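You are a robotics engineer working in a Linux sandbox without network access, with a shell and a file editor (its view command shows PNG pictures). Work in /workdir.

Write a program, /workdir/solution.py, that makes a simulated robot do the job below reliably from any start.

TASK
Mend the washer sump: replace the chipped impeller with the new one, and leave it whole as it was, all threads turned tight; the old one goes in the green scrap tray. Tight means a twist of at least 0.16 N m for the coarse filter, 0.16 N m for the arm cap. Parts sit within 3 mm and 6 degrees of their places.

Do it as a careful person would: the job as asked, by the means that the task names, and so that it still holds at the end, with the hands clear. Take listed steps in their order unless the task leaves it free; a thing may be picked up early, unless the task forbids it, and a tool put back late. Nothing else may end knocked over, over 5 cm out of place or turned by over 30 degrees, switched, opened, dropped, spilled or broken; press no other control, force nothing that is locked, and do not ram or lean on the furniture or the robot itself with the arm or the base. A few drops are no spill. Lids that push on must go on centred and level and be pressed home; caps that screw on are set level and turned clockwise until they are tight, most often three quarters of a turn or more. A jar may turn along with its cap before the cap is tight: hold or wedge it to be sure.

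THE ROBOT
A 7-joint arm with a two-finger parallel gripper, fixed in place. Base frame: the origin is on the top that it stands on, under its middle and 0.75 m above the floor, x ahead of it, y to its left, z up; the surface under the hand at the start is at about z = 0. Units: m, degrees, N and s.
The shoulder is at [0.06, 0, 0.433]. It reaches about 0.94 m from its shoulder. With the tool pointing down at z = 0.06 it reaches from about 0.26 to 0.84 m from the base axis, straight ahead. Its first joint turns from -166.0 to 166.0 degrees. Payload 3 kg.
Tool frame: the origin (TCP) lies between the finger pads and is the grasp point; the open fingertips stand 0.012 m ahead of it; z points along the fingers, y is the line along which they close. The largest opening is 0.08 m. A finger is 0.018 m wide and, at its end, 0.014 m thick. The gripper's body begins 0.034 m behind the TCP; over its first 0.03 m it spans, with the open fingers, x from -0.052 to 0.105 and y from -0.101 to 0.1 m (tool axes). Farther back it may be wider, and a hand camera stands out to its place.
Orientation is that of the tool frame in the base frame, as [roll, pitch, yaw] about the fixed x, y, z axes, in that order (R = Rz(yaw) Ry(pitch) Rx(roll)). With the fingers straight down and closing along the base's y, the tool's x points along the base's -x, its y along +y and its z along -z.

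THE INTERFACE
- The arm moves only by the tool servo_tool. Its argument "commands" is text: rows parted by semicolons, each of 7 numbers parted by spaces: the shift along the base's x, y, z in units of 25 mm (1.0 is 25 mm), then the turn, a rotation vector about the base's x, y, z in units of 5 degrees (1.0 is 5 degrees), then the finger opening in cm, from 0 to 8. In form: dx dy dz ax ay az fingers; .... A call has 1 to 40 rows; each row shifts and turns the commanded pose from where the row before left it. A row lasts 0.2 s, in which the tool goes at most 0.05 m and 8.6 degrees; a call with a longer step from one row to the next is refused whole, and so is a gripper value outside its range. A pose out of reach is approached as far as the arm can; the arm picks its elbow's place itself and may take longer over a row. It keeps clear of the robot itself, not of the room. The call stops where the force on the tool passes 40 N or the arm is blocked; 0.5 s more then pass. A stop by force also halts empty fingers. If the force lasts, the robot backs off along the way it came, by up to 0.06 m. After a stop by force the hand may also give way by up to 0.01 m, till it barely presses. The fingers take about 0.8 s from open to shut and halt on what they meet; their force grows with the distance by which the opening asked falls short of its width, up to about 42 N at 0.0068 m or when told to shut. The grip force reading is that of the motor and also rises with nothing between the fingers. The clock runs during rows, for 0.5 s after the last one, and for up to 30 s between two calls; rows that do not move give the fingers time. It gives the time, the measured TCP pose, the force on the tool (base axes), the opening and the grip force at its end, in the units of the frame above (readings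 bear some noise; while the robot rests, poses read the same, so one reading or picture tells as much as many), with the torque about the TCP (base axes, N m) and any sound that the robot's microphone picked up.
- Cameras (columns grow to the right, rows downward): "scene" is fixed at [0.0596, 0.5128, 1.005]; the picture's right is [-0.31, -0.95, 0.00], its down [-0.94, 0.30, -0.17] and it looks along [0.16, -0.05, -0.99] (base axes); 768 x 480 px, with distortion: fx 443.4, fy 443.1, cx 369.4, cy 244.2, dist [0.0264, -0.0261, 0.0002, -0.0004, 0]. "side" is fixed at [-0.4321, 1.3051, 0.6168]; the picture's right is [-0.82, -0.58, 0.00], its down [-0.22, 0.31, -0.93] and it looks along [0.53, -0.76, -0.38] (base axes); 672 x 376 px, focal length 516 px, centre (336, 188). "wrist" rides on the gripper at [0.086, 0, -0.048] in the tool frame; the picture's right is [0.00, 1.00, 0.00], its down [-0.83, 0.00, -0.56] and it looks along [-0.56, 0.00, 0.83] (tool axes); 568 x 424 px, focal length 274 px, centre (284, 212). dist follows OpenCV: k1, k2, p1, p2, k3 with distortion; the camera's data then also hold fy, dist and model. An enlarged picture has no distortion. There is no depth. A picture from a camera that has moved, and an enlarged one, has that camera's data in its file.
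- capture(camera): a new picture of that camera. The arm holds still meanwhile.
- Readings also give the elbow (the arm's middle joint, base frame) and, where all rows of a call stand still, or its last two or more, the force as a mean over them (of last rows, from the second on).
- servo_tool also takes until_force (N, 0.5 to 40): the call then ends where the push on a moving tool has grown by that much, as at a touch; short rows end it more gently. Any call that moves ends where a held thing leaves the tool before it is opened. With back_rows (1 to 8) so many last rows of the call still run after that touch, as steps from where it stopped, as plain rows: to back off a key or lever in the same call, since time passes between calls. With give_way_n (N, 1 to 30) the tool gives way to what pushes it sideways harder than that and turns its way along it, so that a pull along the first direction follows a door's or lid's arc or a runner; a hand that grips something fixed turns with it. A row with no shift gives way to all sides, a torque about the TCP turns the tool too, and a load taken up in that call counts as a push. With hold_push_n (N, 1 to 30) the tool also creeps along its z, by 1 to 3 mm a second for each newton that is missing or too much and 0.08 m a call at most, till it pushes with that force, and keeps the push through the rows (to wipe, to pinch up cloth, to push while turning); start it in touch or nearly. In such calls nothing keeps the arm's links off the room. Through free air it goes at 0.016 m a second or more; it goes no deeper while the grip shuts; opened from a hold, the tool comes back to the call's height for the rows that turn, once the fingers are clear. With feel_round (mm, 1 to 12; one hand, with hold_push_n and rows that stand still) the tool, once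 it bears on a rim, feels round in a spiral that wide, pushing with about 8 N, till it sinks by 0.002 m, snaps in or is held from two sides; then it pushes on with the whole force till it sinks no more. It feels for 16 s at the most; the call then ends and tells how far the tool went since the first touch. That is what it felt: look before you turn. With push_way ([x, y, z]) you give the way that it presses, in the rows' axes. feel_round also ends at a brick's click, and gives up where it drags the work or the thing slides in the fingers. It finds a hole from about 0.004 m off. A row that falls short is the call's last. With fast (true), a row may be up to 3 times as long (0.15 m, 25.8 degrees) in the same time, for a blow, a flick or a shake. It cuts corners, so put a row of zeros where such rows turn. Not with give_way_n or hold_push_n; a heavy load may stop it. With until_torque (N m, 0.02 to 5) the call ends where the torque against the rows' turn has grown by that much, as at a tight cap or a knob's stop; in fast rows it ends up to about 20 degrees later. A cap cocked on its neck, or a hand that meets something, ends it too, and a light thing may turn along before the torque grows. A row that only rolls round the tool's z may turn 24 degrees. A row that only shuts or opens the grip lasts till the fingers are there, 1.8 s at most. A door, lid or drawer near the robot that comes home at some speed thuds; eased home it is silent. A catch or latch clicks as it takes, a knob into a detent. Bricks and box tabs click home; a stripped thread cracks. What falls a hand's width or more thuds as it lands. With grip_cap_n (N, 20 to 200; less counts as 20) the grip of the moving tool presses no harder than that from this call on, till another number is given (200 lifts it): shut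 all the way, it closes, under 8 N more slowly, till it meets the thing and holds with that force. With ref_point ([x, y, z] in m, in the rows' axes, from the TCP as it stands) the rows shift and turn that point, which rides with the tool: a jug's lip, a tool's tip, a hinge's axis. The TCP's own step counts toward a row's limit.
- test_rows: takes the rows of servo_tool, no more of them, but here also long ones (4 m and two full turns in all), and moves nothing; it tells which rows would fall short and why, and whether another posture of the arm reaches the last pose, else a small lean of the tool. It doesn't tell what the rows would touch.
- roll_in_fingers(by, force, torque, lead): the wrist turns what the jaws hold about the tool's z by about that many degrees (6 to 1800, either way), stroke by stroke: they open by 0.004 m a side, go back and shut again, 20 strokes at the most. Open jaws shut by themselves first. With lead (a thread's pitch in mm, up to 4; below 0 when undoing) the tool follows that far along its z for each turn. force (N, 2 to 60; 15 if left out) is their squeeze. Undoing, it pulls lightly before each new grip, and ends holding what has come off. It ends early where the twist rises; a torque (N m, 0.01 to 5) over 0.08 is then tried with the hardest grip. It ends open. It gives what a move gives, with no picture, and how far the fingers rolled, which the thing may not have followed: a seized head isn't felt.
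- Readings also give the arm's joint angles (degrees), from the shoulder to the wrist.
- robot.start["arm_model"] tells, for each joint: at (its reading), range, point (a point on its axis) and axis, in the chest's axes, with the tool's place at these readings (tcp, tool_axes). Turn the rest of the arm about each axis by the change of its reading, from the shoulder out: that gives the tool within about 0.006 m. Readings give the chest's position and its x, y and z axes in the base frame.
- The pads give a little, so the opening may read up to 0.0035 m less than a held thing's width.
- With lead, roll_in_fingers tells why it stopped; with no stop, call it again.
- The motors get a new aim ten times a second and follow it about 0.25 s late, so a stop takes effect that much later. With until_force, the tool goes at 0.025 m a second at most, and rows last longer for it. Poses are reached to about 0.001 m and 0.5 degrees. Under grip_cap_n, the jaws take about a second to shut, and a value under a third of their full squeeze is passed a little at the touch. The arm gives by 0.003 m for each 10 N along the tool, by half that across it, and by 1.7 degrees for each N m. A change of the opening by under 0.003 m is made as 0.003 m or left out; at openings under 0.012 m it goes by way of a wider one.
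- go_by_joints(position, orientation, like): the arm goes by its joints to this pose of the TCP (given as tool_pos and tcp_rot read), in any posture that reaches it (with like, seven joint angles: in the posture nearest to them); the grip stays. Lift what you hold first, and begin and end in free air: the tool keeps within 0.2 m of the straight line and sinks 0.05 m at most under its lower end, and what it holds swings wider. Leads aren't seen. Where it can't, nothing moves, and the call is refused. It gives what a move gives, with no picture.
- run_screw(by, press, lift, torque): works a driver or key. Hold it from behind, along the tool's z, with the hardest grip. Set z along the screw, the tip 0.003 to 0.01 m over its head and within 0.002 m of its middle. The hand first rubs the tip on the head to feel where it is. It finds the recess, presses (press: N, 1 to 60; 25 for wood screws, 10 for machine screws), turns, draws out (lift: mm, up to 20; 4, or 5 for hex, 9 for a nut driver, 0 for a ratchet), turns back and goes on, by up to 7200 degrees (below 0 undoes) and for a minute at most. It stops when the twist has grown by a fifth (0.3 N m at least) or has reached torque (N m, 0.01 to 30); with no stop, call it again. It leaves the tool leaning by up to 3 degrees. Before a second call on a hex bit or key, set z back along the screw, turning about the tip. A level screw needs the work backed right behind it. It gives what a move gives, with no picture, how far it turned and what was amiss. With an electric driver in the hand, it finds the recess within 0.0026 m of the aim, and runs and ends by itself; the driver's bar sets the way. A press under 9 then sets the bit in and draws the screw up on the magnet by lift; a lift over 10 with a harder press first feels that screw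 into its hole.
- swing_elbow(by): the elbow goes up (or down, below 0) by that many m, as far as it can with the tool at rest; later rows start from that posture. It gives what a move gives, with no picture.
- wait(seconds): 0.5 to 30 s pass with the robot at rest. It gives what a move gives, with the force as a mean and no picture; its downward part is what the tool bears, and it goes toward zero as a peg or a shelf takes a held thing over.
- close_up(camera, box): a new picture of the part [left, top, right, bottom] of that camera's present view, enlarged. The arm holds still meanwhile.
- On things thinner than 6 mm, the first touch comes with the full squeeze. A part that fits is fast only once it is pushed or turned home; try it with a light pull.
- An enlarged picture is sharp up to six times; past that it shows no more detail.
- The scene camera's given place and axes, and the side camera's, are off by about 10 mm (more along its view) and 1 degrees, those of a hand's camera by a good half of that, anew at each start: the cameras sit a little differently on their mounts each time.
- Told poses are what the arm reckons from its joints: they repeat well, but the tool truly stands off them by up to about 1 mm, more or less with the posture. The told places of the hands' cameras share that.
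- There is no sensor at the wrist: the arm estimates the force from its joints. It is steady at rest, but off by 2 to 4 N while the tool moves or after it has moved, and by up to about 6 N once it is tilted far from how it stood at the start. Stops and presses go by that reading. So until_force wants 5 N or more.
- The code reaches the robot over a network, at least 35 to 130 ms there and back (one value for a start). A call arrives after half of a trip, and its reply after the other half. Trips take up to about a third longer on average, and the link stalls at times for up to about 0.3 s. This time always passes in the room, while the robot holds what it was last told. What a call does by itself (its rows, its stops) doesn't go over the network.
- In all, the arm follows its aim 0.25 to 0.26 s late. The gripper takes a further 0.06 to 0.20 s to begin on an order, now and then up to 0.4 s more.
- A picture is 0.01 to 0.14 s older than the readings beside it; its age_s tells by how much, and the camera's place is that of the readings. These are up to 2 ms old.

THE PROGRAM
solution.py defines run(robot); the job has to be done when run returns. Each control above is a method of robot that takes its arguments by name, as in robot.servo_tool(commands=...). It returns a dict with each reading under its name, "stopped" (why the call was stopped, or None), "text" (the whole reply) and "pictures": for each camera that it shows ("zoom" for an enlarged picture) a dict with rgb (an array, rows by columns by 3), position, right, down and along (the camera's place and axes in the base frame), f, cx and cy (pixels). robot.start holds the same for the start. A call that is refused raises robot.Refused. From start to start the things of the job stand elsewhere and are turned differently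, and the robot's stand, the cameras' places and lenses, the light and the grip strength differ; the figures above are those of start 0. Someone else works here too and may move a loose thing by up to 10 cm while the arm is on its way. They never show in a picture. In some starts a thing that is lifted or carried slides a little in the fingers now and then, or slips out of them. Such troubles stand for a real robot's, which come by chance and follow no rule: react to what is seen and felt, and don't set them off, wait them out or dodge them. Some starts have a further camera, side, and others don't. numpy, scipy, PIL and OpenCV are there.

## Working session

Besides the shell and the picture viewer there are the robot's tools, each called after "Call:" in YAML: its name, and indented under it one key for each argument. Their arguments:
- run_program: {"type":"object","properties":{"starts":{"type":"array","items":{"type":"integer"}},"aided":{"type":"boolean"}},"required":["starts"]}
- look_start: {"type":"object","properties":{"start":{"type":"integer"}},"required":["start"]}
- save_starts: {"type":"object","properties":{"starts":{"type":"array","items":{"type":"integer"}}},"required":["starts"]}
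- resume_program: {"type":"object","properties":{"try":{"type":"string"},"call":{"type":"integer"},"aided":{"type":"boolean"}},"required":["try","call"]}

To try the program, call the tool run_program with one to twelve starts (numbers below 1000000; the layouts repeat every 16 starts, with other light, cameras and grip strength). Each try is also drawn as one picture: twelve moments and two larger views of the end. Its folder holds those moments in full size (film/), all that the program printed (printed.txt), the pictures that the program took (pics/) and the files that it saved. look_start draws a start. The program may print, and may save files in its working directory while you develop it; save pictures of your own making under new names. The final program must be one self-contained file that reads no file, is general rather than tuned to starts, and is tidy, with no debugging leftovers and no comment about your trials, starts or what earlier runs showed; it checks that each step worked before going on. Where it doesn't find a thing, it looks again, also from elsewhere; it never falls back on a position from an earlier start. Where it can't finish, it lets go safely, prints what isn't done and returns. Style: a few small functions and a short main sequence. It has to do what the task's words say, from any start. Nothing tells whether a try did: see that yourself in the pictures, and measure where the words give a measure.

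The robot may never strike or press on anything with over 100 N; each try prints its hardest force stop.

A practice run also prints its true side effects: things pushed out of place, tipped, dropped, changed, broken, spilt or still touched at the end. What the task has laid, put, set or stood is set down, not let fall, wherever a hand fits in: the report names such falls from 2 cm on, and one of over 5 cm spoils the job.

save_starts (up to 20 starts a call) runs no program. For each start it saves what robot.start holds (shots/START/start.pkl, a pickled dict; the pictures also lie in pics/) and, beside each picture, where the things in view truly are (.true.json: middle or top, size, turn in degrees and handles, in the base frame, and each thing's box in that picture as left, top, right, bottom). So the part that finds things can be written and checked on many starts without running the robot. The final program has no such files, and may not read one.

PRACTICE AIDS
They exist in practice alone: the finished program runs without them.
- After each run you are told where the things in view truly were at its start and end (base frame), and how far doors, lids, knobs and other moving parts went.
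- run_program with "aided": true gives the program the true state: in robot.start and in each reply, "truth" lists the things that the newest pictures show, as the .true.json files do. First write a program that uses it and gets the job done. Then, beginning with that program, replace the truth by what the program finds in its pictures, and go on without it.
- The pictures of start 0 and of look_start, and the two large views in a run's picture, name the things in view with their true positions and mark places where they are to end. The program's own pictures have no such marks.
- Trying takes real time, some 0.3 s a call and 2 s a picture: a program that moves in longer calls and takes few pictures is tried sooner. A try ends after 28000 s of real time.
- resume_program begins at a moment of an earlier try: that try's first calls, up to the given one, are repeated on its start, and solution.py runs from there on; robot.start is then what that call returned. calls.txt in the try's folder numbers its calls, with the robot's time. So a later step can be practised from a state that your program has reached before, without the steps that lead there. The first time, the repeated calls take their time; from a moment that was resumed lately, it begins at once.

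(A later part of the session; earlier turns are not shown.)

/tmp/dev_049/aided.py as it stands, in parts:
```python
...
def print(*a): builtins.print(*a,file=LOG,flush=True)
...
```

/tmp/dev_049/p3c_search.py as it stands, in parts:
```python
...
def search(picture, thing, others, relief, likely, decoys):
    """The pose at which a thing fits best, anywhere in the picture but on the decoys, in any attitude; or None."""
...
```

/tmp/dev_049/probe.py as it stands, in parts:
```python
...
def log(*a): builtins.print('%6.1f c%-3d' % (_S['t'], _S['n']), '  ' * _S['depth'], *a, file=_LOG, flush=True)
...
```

Call:
run_program:
  starts: [352,353,354,355,357,358,359,366]
  aided: true

```text
start 352: the program ran to its end; ended at 1216 s after 578 calls; force stops 0; side effects: none; picture: runs/052_start352/film.png
truly, at the start (base frame, m): new impeller middle [0.118, 0.57, 0.02], turned -70.0 degrees; flat sieve middle [0.32, 0.347, 0.08], turned -90.0 degrees; fine filter middle [0.284, 0.343, 0.053], turned -90.0 degrees; bearing ring middle [0.32, 0.271, 0.085], turned -90.0 degrees; spray arm middle [0.32, 0.271, 0.107], turned -90.0 degrees; coarse filter middle [0.284, 0.343, 0.06], turned -90.0 degrees; arm cap middle [0.32, 0.271, 0.125], turned -90.0 degrees; scrap tray top [0.285, 0.605, 0.016], turned 160.0 degrees; washer sump middle [0.32, 0.347, 0.07], turned -90.0 degrees; green scrap tray middle [0.285, 0.605, 0.023], turned 160.0 degrees; dishwasher sump board middle [0.39, 0.347, 0.006], turned -90.0 degrees; leaflet middle [0.547, 0.347, 0.145], turned -90.0 degrees
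truly, at the end (base frame, m): new impeller middle [0.319, 0.417, 0.033], turned -30.0 degrees; flat sieve middle [0.319, 0.346, 0.08], turned -90.0 degrees; fine filter middle [0.283, 0.342, 0.053], turned 143.0 degrees; bearing ring middle [0.319, 0.27, 0.085], turned -120.0 degrees; spray arm middle [0.319, 0.269, 0.107], turned -90.0 degrees; coarse filter middle [0.283, 0.342, 0.06], turned -3.0 degrees; arm cap middle [0.319, 0.27, 0.125], turned -120.0 degrees; chipped impeller middle [0.286, 0.605, 0.029], turned -90.0 degrees; scrap tray top [0.285, 0.605, 0.016], turned 160.0 degrees; green scrap tray middle [0.285, 0.605, 0.023], turned 160.0 degrees; washer sump middle [0.319, 0.346, 0.07], turned -90.0 degrees; red tea towel middle [0.221, 0.874, 0.032], its own corners [[0.174, 1.004, 0.001], [0.204, 0.845, 0.001], [0.269, 0.821, 0.007], [0.238, 0.94, 0.065]], 14% lying open; dishwasher sump board middle [0.39, 0.347, 0.006], turned -90.0 degrees; leaflet middle [0.547, 0.347, 0.145], turned -90.0 degrees
270 Trying again: the bearing ring slipped out of the fingers
389 Trying again: the coarse filter slipped out of the fingers
462 Trying again: the fine filter slipped out of the fingers
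642 Trying again: the fingers did not close on the new impeller
785 Trying again: the fine filter slipped out of the fingers
890 Trying again: the coarse filter slipped out of the fingers
1216 The sump is mended.

start 353: the program ran to its end; ended at 1141 s after 548 calls; force stops 0; side effects: none; picture: runs/052_start353/film.png
truly, at the start (base frame, m): new impeller middle [0.226, 0.419, 0.025], turned 60.0 degrees; flat sieve middle [0.32, 0.247, 0.08], turned -90.0 degrees; fine filter middle [0.284, 0.243, 0.053], turned -90.0 degrees; bearing ring middle [0.32, 0.171, 0.085], turned -90.0 degrees; spray arm middle [0.32, 0.171, 0.107], turned -90.0 degrees; coarse filter middle [0.284, 0.243, 0.06], turned -90.0 degrees; arm cap middle [0.32, 0.171, 0.125], turned -90.0 degrees; scrap tray top [0.345, 0.497, 0.016], turned -90.0 degrees; leaflet middle [0.547, 0.247, 0.145], turned -90.0 degrees; dishwasher sump board middle [0.39, 0.247, 0.006], turned -90.0 degrees; washer sump middle [0.32, 0.247, 0.07], turned -90.0 degrees
truly, at the end (base frame, m): new impeller middle [0.317, 0.32, 0.033], turned -31.0 degrees; flat sieve middle [0.317, 0.248, 0.08], turned -90.0 degrees; fine filter middle [0.281, 0.244, 0.053], turned -92.0 degrees; bearing ring middle [0.317, 0.172, 0.085], turned -91.0 degrees; spray arm middle [0.317, 0.171, 0.107], turned -90.0 degrees; coarse filter middle [0.281, 0.243, 0.06], turned -164.0 degrees; arm cap middle [0.317, 0.171, 0.125], turned -105.0 degrees; chipped impeller middle [0.345, 0.498, 0.029], turned -102.0 degrees; scrap tray top [0.345, 0.497, 0.016], turned -90.0 degrees; green scrap tray middle [0.345, 0.497, 0.023], turned -90.0 degrees; washer sump middle [0.317, 0.247, 0.07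], turned -90.0 degrees; dishwasher sump board middle [0.39, 0.247, 0.006], turned -90.0 degrees; leaflet middle [0.547, 0.247, 0.145], turned -90.0 degrees; red tea towel middle [0.221, 0.774, 0.032], its own corners [[0.174, 0.904, 0.001], [0.203, 0.745, 0.001], [0.269, 0.721, 0.007], [0.238, 0.84, 0.065]], 14% lying open
262 Trying again: the bearing ring slipped out of the fingers
387 Trying again: the coarse filter slipped out of the fingers
703 Trying again: the fine filter slipped out of the fingers
778 Trying again: the coarse filter slipped out of the fingers
810 Trying again: the coarse filter slipped out of the fingers
1140 The sump is mended.

start 354: the program ran to its end; ended at 1057 s after 520 calls; force stops 0; side effects: none; picture: runs/052_start354/film.png
truly, at the start (base frame, m): new impeller middle [0.535, 0.306, 0.025], turned 15.0 degrees; flat sieve middle [0.472, 0.019, 0.08], turned -135.0 degrees; fine filter middle [0.443, 0.042, 0.053], turned -135.0 degrees; bearing ring middle [0.418, -0.035, 0.085], turned -135.0 degrees; spray arm middle [0.418, -0.035, 0.107], turned -135.0 degrees; coarse filter middle [0.443, 0.042, 0.06], turned -135.0 degrees; arm cap middle [0.418, -0.035, 0.125], turned -135.0 degrees; scrap tray top [0.652, 0.197, 0.016], turned 16.0 degrees; leaflet middle [0.632, -0.141, 0.145], turned -135.0 degrees; washer sump middle [0.472, 0.019, 0.07], turned -135.0 degrees; dishwasher sump board middle [0.521, -0.03, 0.006], turned -135.0 degrees; green scrap tray middle [0.652, 0.197, 0.023], turned 16.0 degrees
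truly, at the end (base frame, m): new impeller middle [0.521, 0.07, 0.033], turned 45.0 degrees; flat sieve middle [0.471, 0.018, 0.08], turned -135.0 degrees; fine filter middle [0.443, 0.041, 0.053], turned -134.0 degrees; bearing ring middle [0.417, -0.036, 0.085], turned -178.0 degrees; spray arm middle [0.417, -0.036, 0.107], turned -135.0 degrees; coarse filter middle [0.442, 0.041, 0.06], turned -45.0 degrees; arm cap middle [0.417, -0.036, 0.125], turned -151.0 degrees; chipped impeller middle [0.652, 0.196, 0.029], turned -135.0 degrees; scrap tray top [0.652, 0.197, 0.016], turned 16.0 degrees; green scrap tray middle [0.652, 0.197, 0.023], turned 16.0 degrees; washer sump middle [0.47, 0.018, 0.07], turned -135.0 degrees; dishwasher sump board middle [0.521, -0.03, 0.006], turned -135.0 degrees; red tea towel middle [0.774, 0.461, 0.032], its own corners [[0.833, 0.586, 0.001], [0.741, 0.454, 0.001], [0.771, 0.391, 0.007], [0.833, 0.496, 0.065]], 14% lying open; leaflet middle [0.632, -0.141, 0.145], turned -135.0 degrees
260 Trying again: the bearing ring slipped out of the fingers
379 Trying again: the coarse filter slipped out of the fingers
450 Trying again: the fine filter slipped out of the fingers
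819 Trying again: the bearing ring slipped out of the fingers
1057 The sump is mended.

start 355: the program ran to its end; ended at 1002 s after 491 calls; force stops 0; side effects: none; picture: runs/052_start355/film.png
truly, at the start (base frame, m): new impeller middle [0.514, 0.228, 0.025], turned 162.0 degrees; flat sieve middle [0.472, 0.019, 0.08], turned -135.0 degrees; fine filter middle [0.443, 0.042, 0.053], turned -135.0 degrees; bearing ring middle [0.418, -0.035, 0.085], turned -135.0 degrees; spray arm middle [0.418, -0.035, 0.107], turned -135.0 degrees; coarse filter middle [0.443, 0.042, 0.06], turned -135.0 degrees; arm cap middle [0.418, -0.035, 0.125], turned -135.0 degrees; scrap tray top [0.666, 0.178, 0.016], turned -135.0 degrees; washer sump middle [0.472, 0.019, 0.07], turned -135.0 degrees; green scrap tray middle [0.666, 0.178, 0.023], turned -135.0 degrees; dishwasher sump board middle [0.521, -0.031, 0.006], turned -135.0 degrees; leaflet middle [0.632, -0.141, 0.145], turned -135.0 degrees
truly, at the end (base frame, m): new impeller middle [0.521, 0.07, 0.033], turned 165.0 degrees; flat sieve middle [0.47, 0.018, 0.08], turned -135.0 degrees; fine filter middle [0.441, 0.041, 0.053], turned -135.0 degrees; bearing ring middle [0.417, -0.036, 0.085], turned -135.0 degrees; spray arm middle [0.417, -0.036, 0.107], turned -134.0 degrees; coarse filter middle [0.442, 0.041, 0.06], turned 160.0 degrees; arm cap middle [0.417, -0.036, 0.125], turned -151.0 degrees; chipped impeller middle [0.667, 0.177, 0.029], turned -135.0 degrees; scrap tray top [0.666, 0.178, 0.016], turned -135.0 degrees; green scrap tray middle [0.666, 0.178, 0.023], turned -135.0 degrees; washer sump middle [0.47, 0.018, 0.07], turned -135.0 degrees; dishwasher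 sump board middle [0.521, -0.031, 0.006], turned -135.0 degrees; leaflet middle [0.632, -0.141, 0.145], turned -135.0 degrees; red tea towel middle [0.774, 0.461, 0.032], its own corners [[0.833, 0.586, 0.001], [0.742, 0.453, 0.001], [0.771, 0.39, 0.007], [0.833, 0.496, 0.065]], 14% lying open
361 Trying again: the fine filter slipped out of the fingers
618 Trying again: the fine filter slipped out of the fingers
680 Trying again: the coarse filter slipped out of the fingers
1002 The sump is mended.

start 357: the program ran to its end; ended at 1022 s after 492 calls; force stops 0; side effects: none; picture: runs/052_start357/film.png
truly, at the start (base frame, m): new impeller middle [0.19, 0.564, 0.025], turned -112.0 degrees; flat sieve middle [0.32, 0.347, 0.08], turned -90.0 degrees; fine filter middle [0.284, 0.343, 0.053], turned -90.0 degrees; bearing ring middle [0.32, 0.271, 0.085], turned -90.0 degrees; spray arm middle [0.32, 0.271, 0.107], turned -90.0 degrees; coarse filter middle [0.284, 0.343, 0.06], turned -90.0 degrees; arm cap middle [0.32, 0.271, 0.125], turned -90.0 degrees; scrap tray top [0.302, 0.608, 0.016], turned 57.0 degrees; leaflet middle [0.547, 0.347, 0.145], turned -90.0 degrees; washer sump middle [0.32, 0.347, 0.07], turned -90.0 degrees; dishwasher sump board middle [0.39, 0.347, 0.006], turned -90.0 degrees
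truly, at the end (base frame, m): new impeller middle [0.318, 0.416, 0.033], turned -89.0 degrees; flat sieve middle [0.32, 0.344, 0.08], turned -90.0 degrees; fine filter middle [0.283, 0.34, 0.053], turned -90.0 degrees; bearing ring middle [0.32, 0.268, 0.085], turned -91.0 degrees; spray arm middle [0.32, 0.268, 0.107], turned -89.0 degrees; coarse filter middle [0.283, 0.34, 0.06], turned -165.0 degrees; arm cap middle [0.32, 0.269, 0.125], turned -135.0 degrees; chipped impeller middle [0.303, 0.609, 0.029], turned -91.0 degrees; scrap tray top [0.302, 0.608, 0.016], turned 57.0 degrees; green scrap tray middle [0.302, 0.608, 0.023], turned 57.0 degrees; washer sump middle [0.319, 0.345, 0.07], turned -90.0 degrees; red tea towel middle [0.221, 0.874, 0.032], its own corners [[0.174, 1.004, 0.001], [0.203, 0.845, 0.001], [0.269, 0.821, 0.007], [0.238, 0.94, 0.065]], 14% lying open; dishwasher sump board middle [0.39, 0.347, 0.006], turned -90.0 degrees; leaflet middle [0.547, 0.347, 0.145], turned -90.0 degrees
226 Trying again: the spray arm slipped out of the fingers
410 Trying again: the fine filter slipped out of the fingers
670 Trying again: the fine filter slipped out of the fingers
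1022 The sump is mended.

start 358: the program ran to its end; ended at 1011 s after 489 calls; force stops 0; side effects: none; picture: runs/052_start358/film.png
truly, at the start (base frame, m): new impeller middle [0.134, 0.553, 0.025], turned -66.0 degrees; flat sieve middle [0.32, 0.347, 0.08], turned -90.0 degrees; fine filter middle [0.284, 0.343, 0.053], turned -90.0 degrees; bearing ring middle [0.32, 0.271, 0.085], turned -90.0 degrees; spray arm middle [0.32, 0.271, 0.107], turned -90.0 degrees; coarse filter middle [0.284, 0.343, 0.06], turned -90.0 degrees; arm cap middle [0.32, 0.271, 0.125], turned -90.0 degrees; scrap tray top [0.345, 0.597, 0.016], turned -90.0 degrees; washer sump middle [0.32, 0.347, 0.07], turned -90.0 degrees; green scrap tray middle [0.345, 0.597, 0.023], turned -90.0 degrees
truly, at the end (base frame, m): new impeller middle [0.32, 0.418, 0.033], turned -90.0 degrees; flat sieve middle [0.318, 0.347, 0.08], turned -90.0 degrees; fine filter middle [0.282, 0.342, 0.053], turned -89.0 degrees; bearing ring middle [0.319, 0.27, 0.085], turned -120.0 degrees; spray arm middle [0.319, 0.27, 0.107], turned -90.0 degrees; coarse filter middle [0.283, 0.343, 0.06], turned -166.0 degrees; arm cap middle [0.318, 0.27, 0.125], turned -124.0 degrees; chipped impeller middle [0.346, 0.597, 0.029], turned -90.0 degrees; scrap tray top [0.345, 0.597, 0.016], turned -90.0 degrees; green scrap tray middle [0.345, 0.597, 0.023], turned -90.0 degrees; washer sump middle [0.319, 0.346, 0.07], turned -90.0 degrees; dishwasher sump board middle [0.39, 0.347, 0.006], turned -90.0 degrees; leaflet middle [0.547, 0.347, 0.145], turned -90.0 degrees; red tea towel middle [0.221, 0.874, 0.032], its own corners [[0.174, 1.004, 0.001], [0.204, 0.845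, 0.001], [0.269, 0.821, 0.007], [0.238, 0.94, 0.065]], 14% lying open
365 Trying again: the fine filter slipped out of the fingers
625 Trying again: the fine filter slipped out of the fingers
687 Trying again: the coarse filter slipped out of the fingers
1011 The sump is mended.

start 359: the program ran to its end; ended at 1318 s after 656 calls; force stops 0; side effects: none; picture: runs/052_start359/film.png
truly, at the start (base frame, m): new impeller middle [0.516, 0.25, 0.025], turned -163.0 degrees; flat sieve middle [0.472, 0.019, 0.08], turned -135.0 degrees; fine filter middle [0.443, 0.042, 0.053], turned -135.0 degrees; bearing ring middle [0.418, -0.035, 0.085], turned -135.0 degrees; spray arm middle [0.418, -0.035, 0.107], turned -135.0 degrees; coarse filter middle [0.443, 0.042, 0.06], turned -135.0 degrees; arm cap middle [0.418, -0.035, 0.125], turned -135.0 degrees; scrap tray top [0.666, 0.178, 0.016], turned -135.0 degrees
truly, at the end (base frame, m): new impeller middle [0.521, 0.07, 0.033], turned -135.0 degrees; flat sieve middle [0.315, -0.265, 0.024], turned -47.0 degrees; fine filter middle [0.344, 0.274, 0.029], turned -136.0 degrees; bearing ring middle [0.472, 0.401, 0.013], turned -136.0 degrees; spray arm middle [0.352, 0.422, 0.009], turned -136.0 degrees; pump cover middle [0.521, 0.07, 0.046], turned -135.0 degrees; coarse filter middle [0.414, 0.344, 0.036], turned 150.0 degrees; arm cap middle [0.522, 0.45, 0.009], turned -153.0 degrees; chipped impeller middle [0.667, 0.178, 0.029], turned -136.0 degrees; scrap tray top [0.666, 0.178, 0.016], turned -135.0 degrees; leaflet middle [0.632, -0.141, 0.145], turned -135.0 degrees; washer sump middle [0.471, 0.019, 0.07], turned -135.0 degrees; dishwasher sump board middle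 [0.521, -0.031, 0.006], turned -135.0 degrees
258 Trying again: the bearing ring slipped out of the fingers
397 Trying again: the fine filter slipped out of the fingers
620 Trying again: the flat sieve is stuck
655 Trying again: the robot refused: it found no way there; nothing moved
727 Trying again: the flat sieve slipped out of the fingers
808 Trying again: the robot refused: it found no way there; nothing moved
881 Trying again: the robot refused: it found no way there; nothing moved
953 Trying again: the robot refused: it found no way there; nothing moved
1068 Trying again: the robot refused: it found no way there; nothing moved
1140 Trying again: the robot refused: it found no way there; nothing moved
1212 Trying again: the robot refused: it found no way there; nothing moved
1285 Trying again: the robot refused: it found no way there; nothing moved
1318 Not done: fit the flat sieve; fit the fine filter; fit the coarse filter; fit the bearing ring; fit the spray arm; fit the arm cap; see that the chipped impeller is still in the tray

start 366: the program ran to its end; ended at 1020 s after 495 calls; force stops 0; side effects: none; picture: runs/052_start366/film.png
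truly, at the start (base frame, m): new impeller middle [0.167, 0.566, 0.025], turned -18.0 degrees; flat sieve middle [0.32, 0.347, 0.08], turned -90.0 degrees; fine filter middle [0.284, 0.343, 0.053], turned -90.0 degrees; bearing ring middle [0.32, 0.271, 0.085], turned -90.0 degrees; spray arm middle [0.32, 0.271, 0.107], turned -90.0 degrees; coarse filter middle [0.284, 0.343, 0.06], turned -90.0 degrees; arm cap middle [0.32, 0.271, 0.125], turned -90.0 degrees; scrap tray top [0.345, 0.597, 0.016], turned -90.0 degrees; washer sump middle [0.32, 0.347, 0.07], turned -90.0 degrees; green scrap tray middle [0.345, 0.597, 0.023], turned -90.0 degrees; dishwasher sump board middle [0.39, 0.347, 0.006], turned -90.0 degrees
truly, at the end (base frame, m): new impeller middle [0.319, 0.417, 0.033], turned -29.0 degrees; flat sieve middle [0.319, 0.345, 0.08], turned -89.0 degrees; fine filter middle [0.283, 0.341, 0.053], turned -91.0 degrees; bearing ring middle [0.319, 0.27, 0.085], turned -129.0 degrees; spray arm middle [0.32, 0.269, 0.107], turned -90.0 degrees; coarse filter middle [0.283, 0.341, 0.06], turned -1.0 degrees; arm cap middle [0.32, 0.269, 0.125], turned -132.0 degrees; chipped impeller middle [0.344, 0.597, 0.029], turned -90.0 degrees; scrap tray top [0.345, 0.597, 0.016], turned -90.0 degrees; green scrap tray middle [0.345, 0.597, 0.023], turned -90.0 degrees; washer sump middle [0.319, 0.345, 0.07], turned -90.0 degrees; dishwasher sump board middle [0.39, 0.347, 0.006], turned -90.0 degrees; leaflet middle [0.547, 0.347, 0.145], turned -90.0 degrees; red tea towel middle [0.221, 0.874, 0.032], its own corners [[0.174, 1.004, 0.001], [0.203, 0.845, 0.001], [0.269, 0.821, 0.007], [0.238, 0.94, 0.065]], 14% lying open
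337 Trying again: the coarse filter slipped out of the fingers
408 Trying again: the fine filter slipped out of the fingers
692 Trying again: the coarse filter slipped out of the fingers
1020 The sump is mended.
```

```bash
cd /workdir/dev && grep -E "flat sieve|MOVED" /workdir/runs/052_start359/log.txt | grep -E "truth|MOVED|set_down" | cut -c1-170 | head; awk '$1>590 && $1<830' /workdir/runs/052_start359/log.txt | grep -v "= fit" | cut -c1-300 | head -110
```

```text
 458.1 c209         truth flat sieve [308.3  88.4 243.8] yaw 90 tilt 0
 472.9 c212      = set_down flat sieve(1.7 -0.7 78.4 y0.4 t0.1) (285.0 90.0 33.0 y-90.0 t172.0) -> True   
 483.6 c217         truth flat sieve [309.7  89.8  21.8] yaw 90 tilt 0
 745.4 c378       truth flat sieve [307.6  89.1  21.8] yaw 89 tilt 0
 590.6 c299      = pull 2.20 -> [0.00 6.50]   z 64.5
 594.2 c300      = press 32 -> None  stopped in row 16: the force on the tool changed b z 64.1
 595.4 c301    < insert -> None   
 595.4 c301    > is_seated pump cover(-71.5 -0.6 25.3 y-0.0 t0.3)
 598.8 c305      PIC 47 wrist (-0.3 -20.9 199.9 y90.0 t180.0) [19.6, 4.0, -14.2, 156.4, 2.9, 19.7, 47.8]
 598.8 c305         truth pump cover [-71.3  -1.8  43.8] yaw 0 tilt 0
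 598.8 c305    < is_seated -> True   
 598.8 c305  < put_on -> True [2.2s]  
 598.8 c305  > put_on flat sieve(309.7 89.3 11.7 y-269.9 t0.0)
 598.8 c305    > locate flat sieve(309.7 89.3 11.7 y-269.9 t0.0)
 603.3 c308      PIC 48 wrist (353.1 89.4 183.5 y-179.7 t179.6) [-22.8, 4.5, -27.9, 161.1, 6.7, 15.0, -102.3]
 603.3 c308      = sieve_view  -> n1099 (310.8 90.1 12.0 y-269.9 t0.3)   
 603.3 c308    < locate -> True   
 603.3 c308    > take flat sieve(310.8 90.1 12.0 y-269.9 t0.3)
 603.3 c309      = choose_hold flat sieve(310.8 90.1 12.0 y-269.9 t0.3) -> [(329.3 -338.0 18.8 y-44.9 t172.0) 14]   
 612.0 c312      = lower (285.7 90.1 32.9 y-89.9 t172.0) 12 -> 0.37   
 614.7 c314      = pull 10 -> [9.50 11.00]   z 44.8
 618.2 c315      = press 12 -> None  stopped in row 15: the force on the tool changed b z 35.5
 619.5 c316  PRINT Trying again: the flat sieve is stuck
 619.5 c316  > let_go 
 622.1 c317  < let_go -> None   
 628.0 c320  PIC 49 wrist (0.8 -20.6 198.6 y-269.5 t179.8) [-22.9, 4.5, 26.2, 156.7, -6.2, 19.2, 53.8]
 628.0 c320  > put_on flat sieve(310.5 90.4 12.4 y-269.9 t0.4)
 628.0 c320    > locate flat sieve(310.5 90.4 12.4 y-269.9 t0.4)
 632.3 c323      PIC 50 wrist (353.9 90.1 184.1 y-180.1 t179.9) [-60.7, 3.9, 7.5, 161.0, -2.1, 15.2, -96.0]
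 632.3 c323      = sieve_view  -> n1099 (310.9 90.4 11.9 y90.0 t0.2)   
 632.3 c323    < locate -> True   
 632.3 c323    > take flat sieve(310.9 90.4 11.9 y90.0 t0.2)
 632.3 c324      = choose_hold flat sieve(310.9 90.4 11.9 y90.0 t0.2) -> [(329.3 -338.0 18.8 y-44.9 t152.0) 14]   
 641.0 c327      = lower (285.9 90.4 32.8 y-90.0 t152.0) 12 -> 0.33   
 643.7 c329      = pull 10 -> [10.00 4.00]   z 45.3
 643.7 c329    < take -> None   
 643.7 c329    > park flat sieve(311.0 90.3 22.2 y89.8 t0.1)
 643.7 c330      SHORT row 9, 10, 11, 12, 13, 14, 15, 16, 17, 18, 19, 20, 21, 22, 23, 24, 25, 26, 27, 28, 29, 30 (row 9: joint 5, 6 at its end (1 is at the shoulder); short by 0.032 m and 5.0 degrees; another posture of the arm reaches the last pose)
 643.7 c331      SHORT row 8, 9, 10, 11, 12, 13, 14, 15, 16, 17, 18, 19, 20, 21, 22, 23, 24, 25, 26, 27, 28, 29, 30 (row 8: joint 5, 6 at its end (1 is at the shoulder); short by 0.009 m and 2.0 degrees; another posture of the arm reaches the last pose)
 643.7 c332      SHORT row 8, 9, 10, 11, 12, 13, 14, 15, 16, 17, 18, 19, 20, 21, 22, 23, 24, 25, 26, 27, 28, 29, 30, 31 (row 8: joint 5, 6 at its end (1 is at the shoulder); short by 0.005 m and 1.0 degrees; another posture of the arm reaches the last pose)
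 643.7 c333      SHORT row 9, 10, 11, 12, 13, 14, 15, 16, 17, 18, 19, 20, 21, 22, 23, 24, 25, 26, 27, 28, 29, 30 (row 9: joint 5, 6 at its end (1 is at the shoulder); short by 0.032 m and 5.0 degrees; another posture of the arm reaches the last pose)
 655.0 c334  PRINT Trying again: the robot refused: it found no way there; nothing moved
 655.0 c334  > let_go 
 655.0 c334    > park flat sieve(311.0 89.7 356.7 y89.9 t0.2)
 655.0 c335      SHORT row 8, 9, 10, 11, 12, 13, 14, 15, 16, 17, 18, 19, 20, 21, 22, 23, 24, 25, 26, 27, 28, 29 (row 8: joint 5, 6 at its end (1 is at the shoulder); short by 0.016 m and 3.0 degrees; another posture of the arm reaches the last pose)
 655.0 c336      SHORT row 8, 9, 10, 11, 12, 13, 14, 15, 16, 17, 18, 19, 20, 21, 22, 23, 24, 25, 26, 27, 28, 29, 30 (row 8: joint 5, 6 at its end (1 is at the shoulder); short by 0.015 m and 2.0 degrees; another posture of the arm reaches the last pose)
 655.0 c337      SHORT row 8, 9, 10, 11, 12, 13, 14, 15, 16, 17, 18, 19, 20, 21, 22, 23, 24, 25, 26, 27, 28, 29, 30, 31 (row 8: joint 5, 6 at its end (1 is at the shoulder); short by 0.011 m and 2.0 degrees; another posture of the arm reaches the last pose)
 655.0 c338      SHORT row 8, 9, 10, 11, 12, 13, 14, 15, 16, 17, 18, 19, 20, 21, 22, 23, 24, 25, 26, 27, 28, 29 (row 8: joint 5, 6 at its end (1 is at the shoulder); short by 0.016 m and 3.0 degrees; another posture of the arm reaches the last pose)
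 682.8 c342    = lower (285.9 89.8 -2.2 y-90.1 t152.1) 7 -> 35.10  stopped in row 9: the force on the tool changed by 
 686.5 c344  < let_go -> None [7.3s]  
 695.0 c347  STOP go_by_joints None [9.1, 3.6, -4.2, 156.7, 0.3, 19.7, 49.1]
 695.0 c347  = jump (1.0 -21.1 200.9 y-269.5 t179.6) -> None   
 695.0 c348  PIC 51 wrist (0.7 -21.1 200.3 y-269.4 t179.9) [9.1, 3.6, -4.2, 156.7, 0.3, 19.7, 49.1]
 695.0 c348  > put_on flat sieve(311.1 89.5 12.0 y89.8 t0.1)
 695.0 c348    > locate flat sieve(311.1 89.5 12.0 y89.8 t0.1)
 701.4 c351      STOP go_by_joints None [-58.7, -5.9, -1.7, 159.7, 0.5, 26.5, -105.9]
 701.4 c351      = jump (404.6 89.1 238.4 y-179.9 t179.7) -> None   
 701.4 c352      PIC 52 wrist (404.5 89.3 238.5 y-179.9 t179.6) [-58.7, -5.9, -1.7, 159.7, 0.5, 26.5, -105.9]
 701.4 c352      = sieve_view  -> n962 (312.4 89.9 11.8 y89.7 t0.1)   
 703.4 c355      PIC 53 wrist (355.6 89.4 183.4 y-179.8 t179.9) [-54.6, 4.0, 1.5, 161.0, -0.5, 15.1, -97.6]
 703.4 c355      = sieve_view  -> n1100 (312.0 90.0 11.9 y89.7 t0.2)   
 703.4 c355    < locate -> True   
 703.4 c355    > take flat sieve(312.0 90.0 11.9 y89.7 t0.2)
 703.4 c356      = choose_hold flat sieve(312.0 90.0 11.9 y89.7 t0.2) -> [(329.3 -338.0 18.8 y-44.9 t152.0) 14]   
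 714.5 c359      = lower (286.9 90.1 32.9 y-90.3 t152.0) 12 -> 0.16   
 717.2 c361      = pull 10 -> [9.80 3.90]   z 45.1
 717.2 c361    < take -> None   
 717.2 c361    > park flat sieve(312.3 90.3 22.1 y89.6 t0.4)
 717.2 c362      SHORT row 9, 10, 11, 12, 13, 14, 15, 16, 17, 18, 19, 20, 21, 22, 23, 24, 25, 26, 27, 28, 29, 30 (row 9: joint 5, 6 at its end (1 is at the shoulder); short by 0.032 m and 5.0 degrees; another posture of the arm reaches the last pose)
 717.2 c363      SHORT row 9, 10, 11, 12, 13, 14, 15, 16, 17, 18, 19, 20, 21, 22, 23, 24, 25, 26, 27, 28, 29, 30, 31 (row 9: joint 5, 6 at its end (1 is at the shoulder); short by 0.032 m and 5.0 degrees; another posture of the arm reaches the last pose)
 717.2 c364      SHORT row 8, 9, 10, 11, 12, 13, 14, 15, 16, 17, 18, 19, 20, 21, 22, 23, 24, 25, 26, 27, 28, 29, 30, 31 (row 8: joint 5, 6 at its end (1 is at the shoulder); short by 0.005 m and 1.0 degrees; another posture of the arm reaches the last pose)
 717.2 c365      SHORT row 9, 10, 11, 12, 13, 14, 15, 16, 17, 18, 19, 20, 21, 22, 23, 24, 25, 26, 27, 28, 29, 30 (row 9: joint 5, 6 at its end (1 is at the shoulder); short by 0.032 m and 5.0 degrees; another posture of the arm reaches the last pose)
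 726.8 c366      STOP servo_tool stopped in row 5: the held thing left the tool; the commanded pose is now the measured one [-97.8, 25.3, 43.1, 151.4, -151.3, 20.7, -46.0]
 726.8 c366  PRINT Trying again: the flat sieve slipped out of the fingers
 726.8 c366  > let_go 
 734.8 c369    STOP go_by_joints None [-98.2, 8.8, 63.6, 173.8, 26.1, -28.3, -197.9]
 734.8 c369    = jump (287.1 90.1 217.5 y-90.3 t152.0) -> None   
 734.8 c369  < let_go -> None   
 734.8 c370  SHORT row 5 (row 5: joint 7 at its end (1 is at the shoulder); short by 0.011 m and 6.0 degrees; another posture of the arm reaches the last pose)
 736.4 c371  > locate scrap tray(-250.1 24.9 10.7 y-180.0 t0.0)
 736.4 c372    SHORT row 3, 4 (row 3: joint 1, 7 at its end (1 is at the shoulder); short by 0.017 m and 7.0 degrees; another posture of the arm reaches the last pose)
 737.4 c374    SHORT row 3, 4, 5, 6, 7 (row 3: joint 1, 7 at its end (1 is at the shoulder); short by 0.02 m and 7.0 degrees; another posture of the arm reaches the last pose)
 738.3 c375  > locate arm cap(-340.0 -270.7 0.2 y-0.3 t0.0)
 745.4 c378    PIC 54 wrist (-340.2 -270.5 98.5 y-269.9 t179.9) [-83.8, -75.9, 117.4, 96.5, 77.6, 62.0, 51.3]
 745.4 c378       truth flat sieve [307.6  89.1  21.8] yaw 89 tilt 0
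 745.4 c378  < locate -> True   
 745.4 c378  > locate spray arm(-200.7 -371.0 -0.2 y-0.5 t0.0)
 749.1 c381    PIC 55 wrist (-175.9 -370.7 138.3 y-180.4 t179.9) [-54.2, -55.9, 116.2, 131.2, 76.4, 49.8, -36.7]
 749.1 c381  < locate -> True   
 749.1 c381  > locate bearing ring(-270.4 -270.7 -0.3 y-0.0 t0.0)
 752.9 c384    PIC 56 wrist (-270.4 -271.1 102.1 y-269.5 t179.6) [-75.1, -70.6, 117.3, 112.3, 80.4, 58.6, 44.7]
 752.9 c384  < locate -> True   
 752.9 c384  > locate coarse filter(-189.7 -270.7 -0.3 y-0.1 t0.0)
 754.8 c387    PIC 57 wrist (-189.0 -270.4 126.5 y90.0 t179.9) [-63.6, -64.5, 113.6, 129.5, 82.9, 56.3, 39.6]
 754.8 c387  < locate -> True   
 754.8 c387  > locate fine filter(-90.4 -271.4 1.0 y-0.1 t0.0)
 756.9 c390    PIC 58 wrist (-91.2 -271.2 120.0 y90.0 t179.9) [-53.0, -58.9, 113.9, 145.9, 89.8, 51.3, 33.1]
 756.9 c390  < locate -> True   
 756.9 c390  > locate flat sieve(312.3 90.0 108.9 y89.6 t0.4)
 766.1 c393    STOP go_by_joints None [-59.5, -5.5, -0.9, 159.7, -0.6, 25.8, -104.5]
 766.1 c393    = jump (405.3 90.5 237.3 y-180.2 t179.8) -> None   
 766.1 c394    PIC 59 wrist (405.3 90.0 236.5 y-180.3 t179.8) [-59.5, -5.5, -0.9, 159.7, -0.6, 25.8, -104.5]
 766.1 c394    = sieve_view  -> n914 (308.2 89.2 11.8 y89.4 t0.1)   
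 768.3 c397    PIC 60 wrist (351.2 89.5 184.6 y-179.9 t179.8) [-55.2, 3.7, 2.6, 161.2, -1.3, 15.0, -96.3]
 768.3 c397    = sieve_view  -> n1099 (307.7 89.1 11.8 y89.4 t0.2)   
 768.3 c397  < locate -> True   
 768.3 c397  > locate chipped impeller(-250.6 25.8 14.7 y-1.0 t0.0)
 775.5 c400    PIC 61 wrist (-250.0 25.9 115.6 y90.0 t179.7) [10.0, 42.7, 6.2, 106.3, -8.4, 31.2, 66.8]
 775.5 c400  < locate -> True   
 775.5 c400  > put_on flat sieve(307.7 89.1 11.8 y89.4 t0.2)
 775.5 c400    > locate flat sieve(307.7 89.1 11.8 y89.4 t0.2)
 782.6 c403      PIC 62 wrist (351.0 88.9 184.4 y-179.8 t179.9) [-55.6, 3.7, 3.1, 161.3, -1.1, 14.9, -96.5]
 782.6 c403      = sieve_view  -> n1100 (307.9 89.2 12.0 y89.4 t0.2)   
 782.6 c403    < locate -> True   
```

View /workdir/runs/052_start359/film.png

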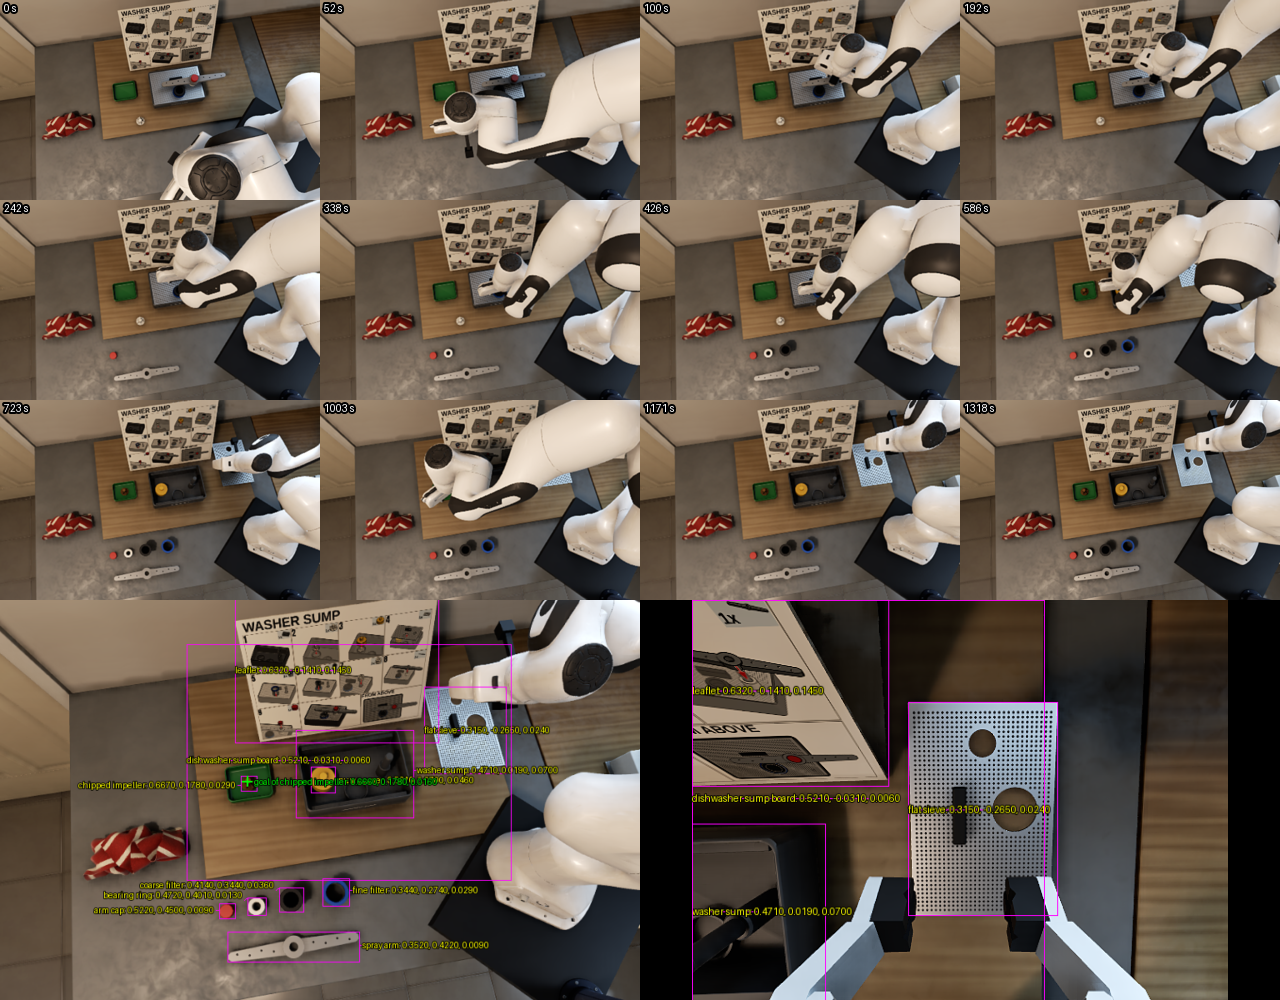

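```bash
cd /workdir/runs && python3 - <<'E'
import glob,re,collections,numpy as np
S=collections.defaultdict(list)
for f in sorted(glob.glob('0[3-5]*/log.txt')):
    name=None
    for l in open(f):
        m=re.search(r'> take ([a-z ]+)\((\S+) (\S+) (\S+)',l)
        if m: name=m[1]; seat=True; continue
        if 'choose_hold' in l: seat=False
        m=re.search(r'= pull 10 -> \[(\S+) (\S+)\]',l)
        if m and name: S[name,seat].append((float(m[1]),float(m[2]),f[:12]))
for k,v in sorted(S.items()):
    a=np.array([x[:2] for x in v]); print(k,len(v),'risen min %.1f'%a[:,0].min(),'w pct',np.percentile(a[:,1],[0,10,50,90,100]).round(1),[x for x in v if x[1]>7.5 or x[0]<8.5])
E
```

```text
('arm cap', False) 72 risen min 9.0 w pct [-0.7  0.   1.   2.6  3.8] []
('arm cap', True) 61 risen min 9.0 w pct [-2.7 -1.3 -0.1  1.3  3. ] []
('bearing ring', False) 63 risen min 9.1 w pct [-1.9  0.   1.2  2.9  3.8] []
('bearing ring', True) 65 risen min 9.0 w pct [-1.5  0.   1.2  3.2  5.1] []
('chipped impeller', False) 2 risen min 8.9 w pct [1.  1.  1.2 1.4 1.5] []
('chipped impeller', True) 66 risen min 9.0 w pct [-0.6  0.   1.4  2.9  3.6] []
('coarse filter', False) 78 risen min 9.1 w pct [-1.4  0.3  2.   3.4  5.4] []
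('coarse filter', True) 63 risen min 9.3 w pct [-3.1 -1.   0.2  1.4  2.7] []
('fine filter', False) 77 risen min 9.0 w pct [-0.7  0.4  1.6  3.1  4.5] []
('fine filter', True) 70 risen min 9.1 w pct [-1.2  0.2  1.6  3.1  4.8] []
('flat sieve', False) 80 risen min 8.4 w pct [-2.   1.6  3.2  6.5 16.6] [(10.0, 14.8, '036_start200'), (10.2, 7.8, '038_start215'), (10.1, 8.8, '041_start219'), (8.4, 16.6, '044_start323'), (9.5, 11.0, '052_start359')]
('flat sieve', True) 66 risen min 8.9 w pct [0.4 1.8 3.7 5.5 7.1] []
('new impeller', False) 68 risen min 9.3 w pct [-0.3  0.5  1.2  3.1  6. ] []
('pump cover', False) 73 risen min 8.8 w pct [-0.4  0.2  1.5  3.   5.4] []
('pump cover', True) 67 risen min 9.2 w pct [-2.2  0.2  1.3  2.8  4.3] []
('spray arm', False) 60 risen min 9.0 w pct [-0.5  0.9  2.2  3.7  6.6] []
('spray arm', True) 66 risen min 9.1 w pct [-0.8  0.2  1.9  4.4  5.7] []
```

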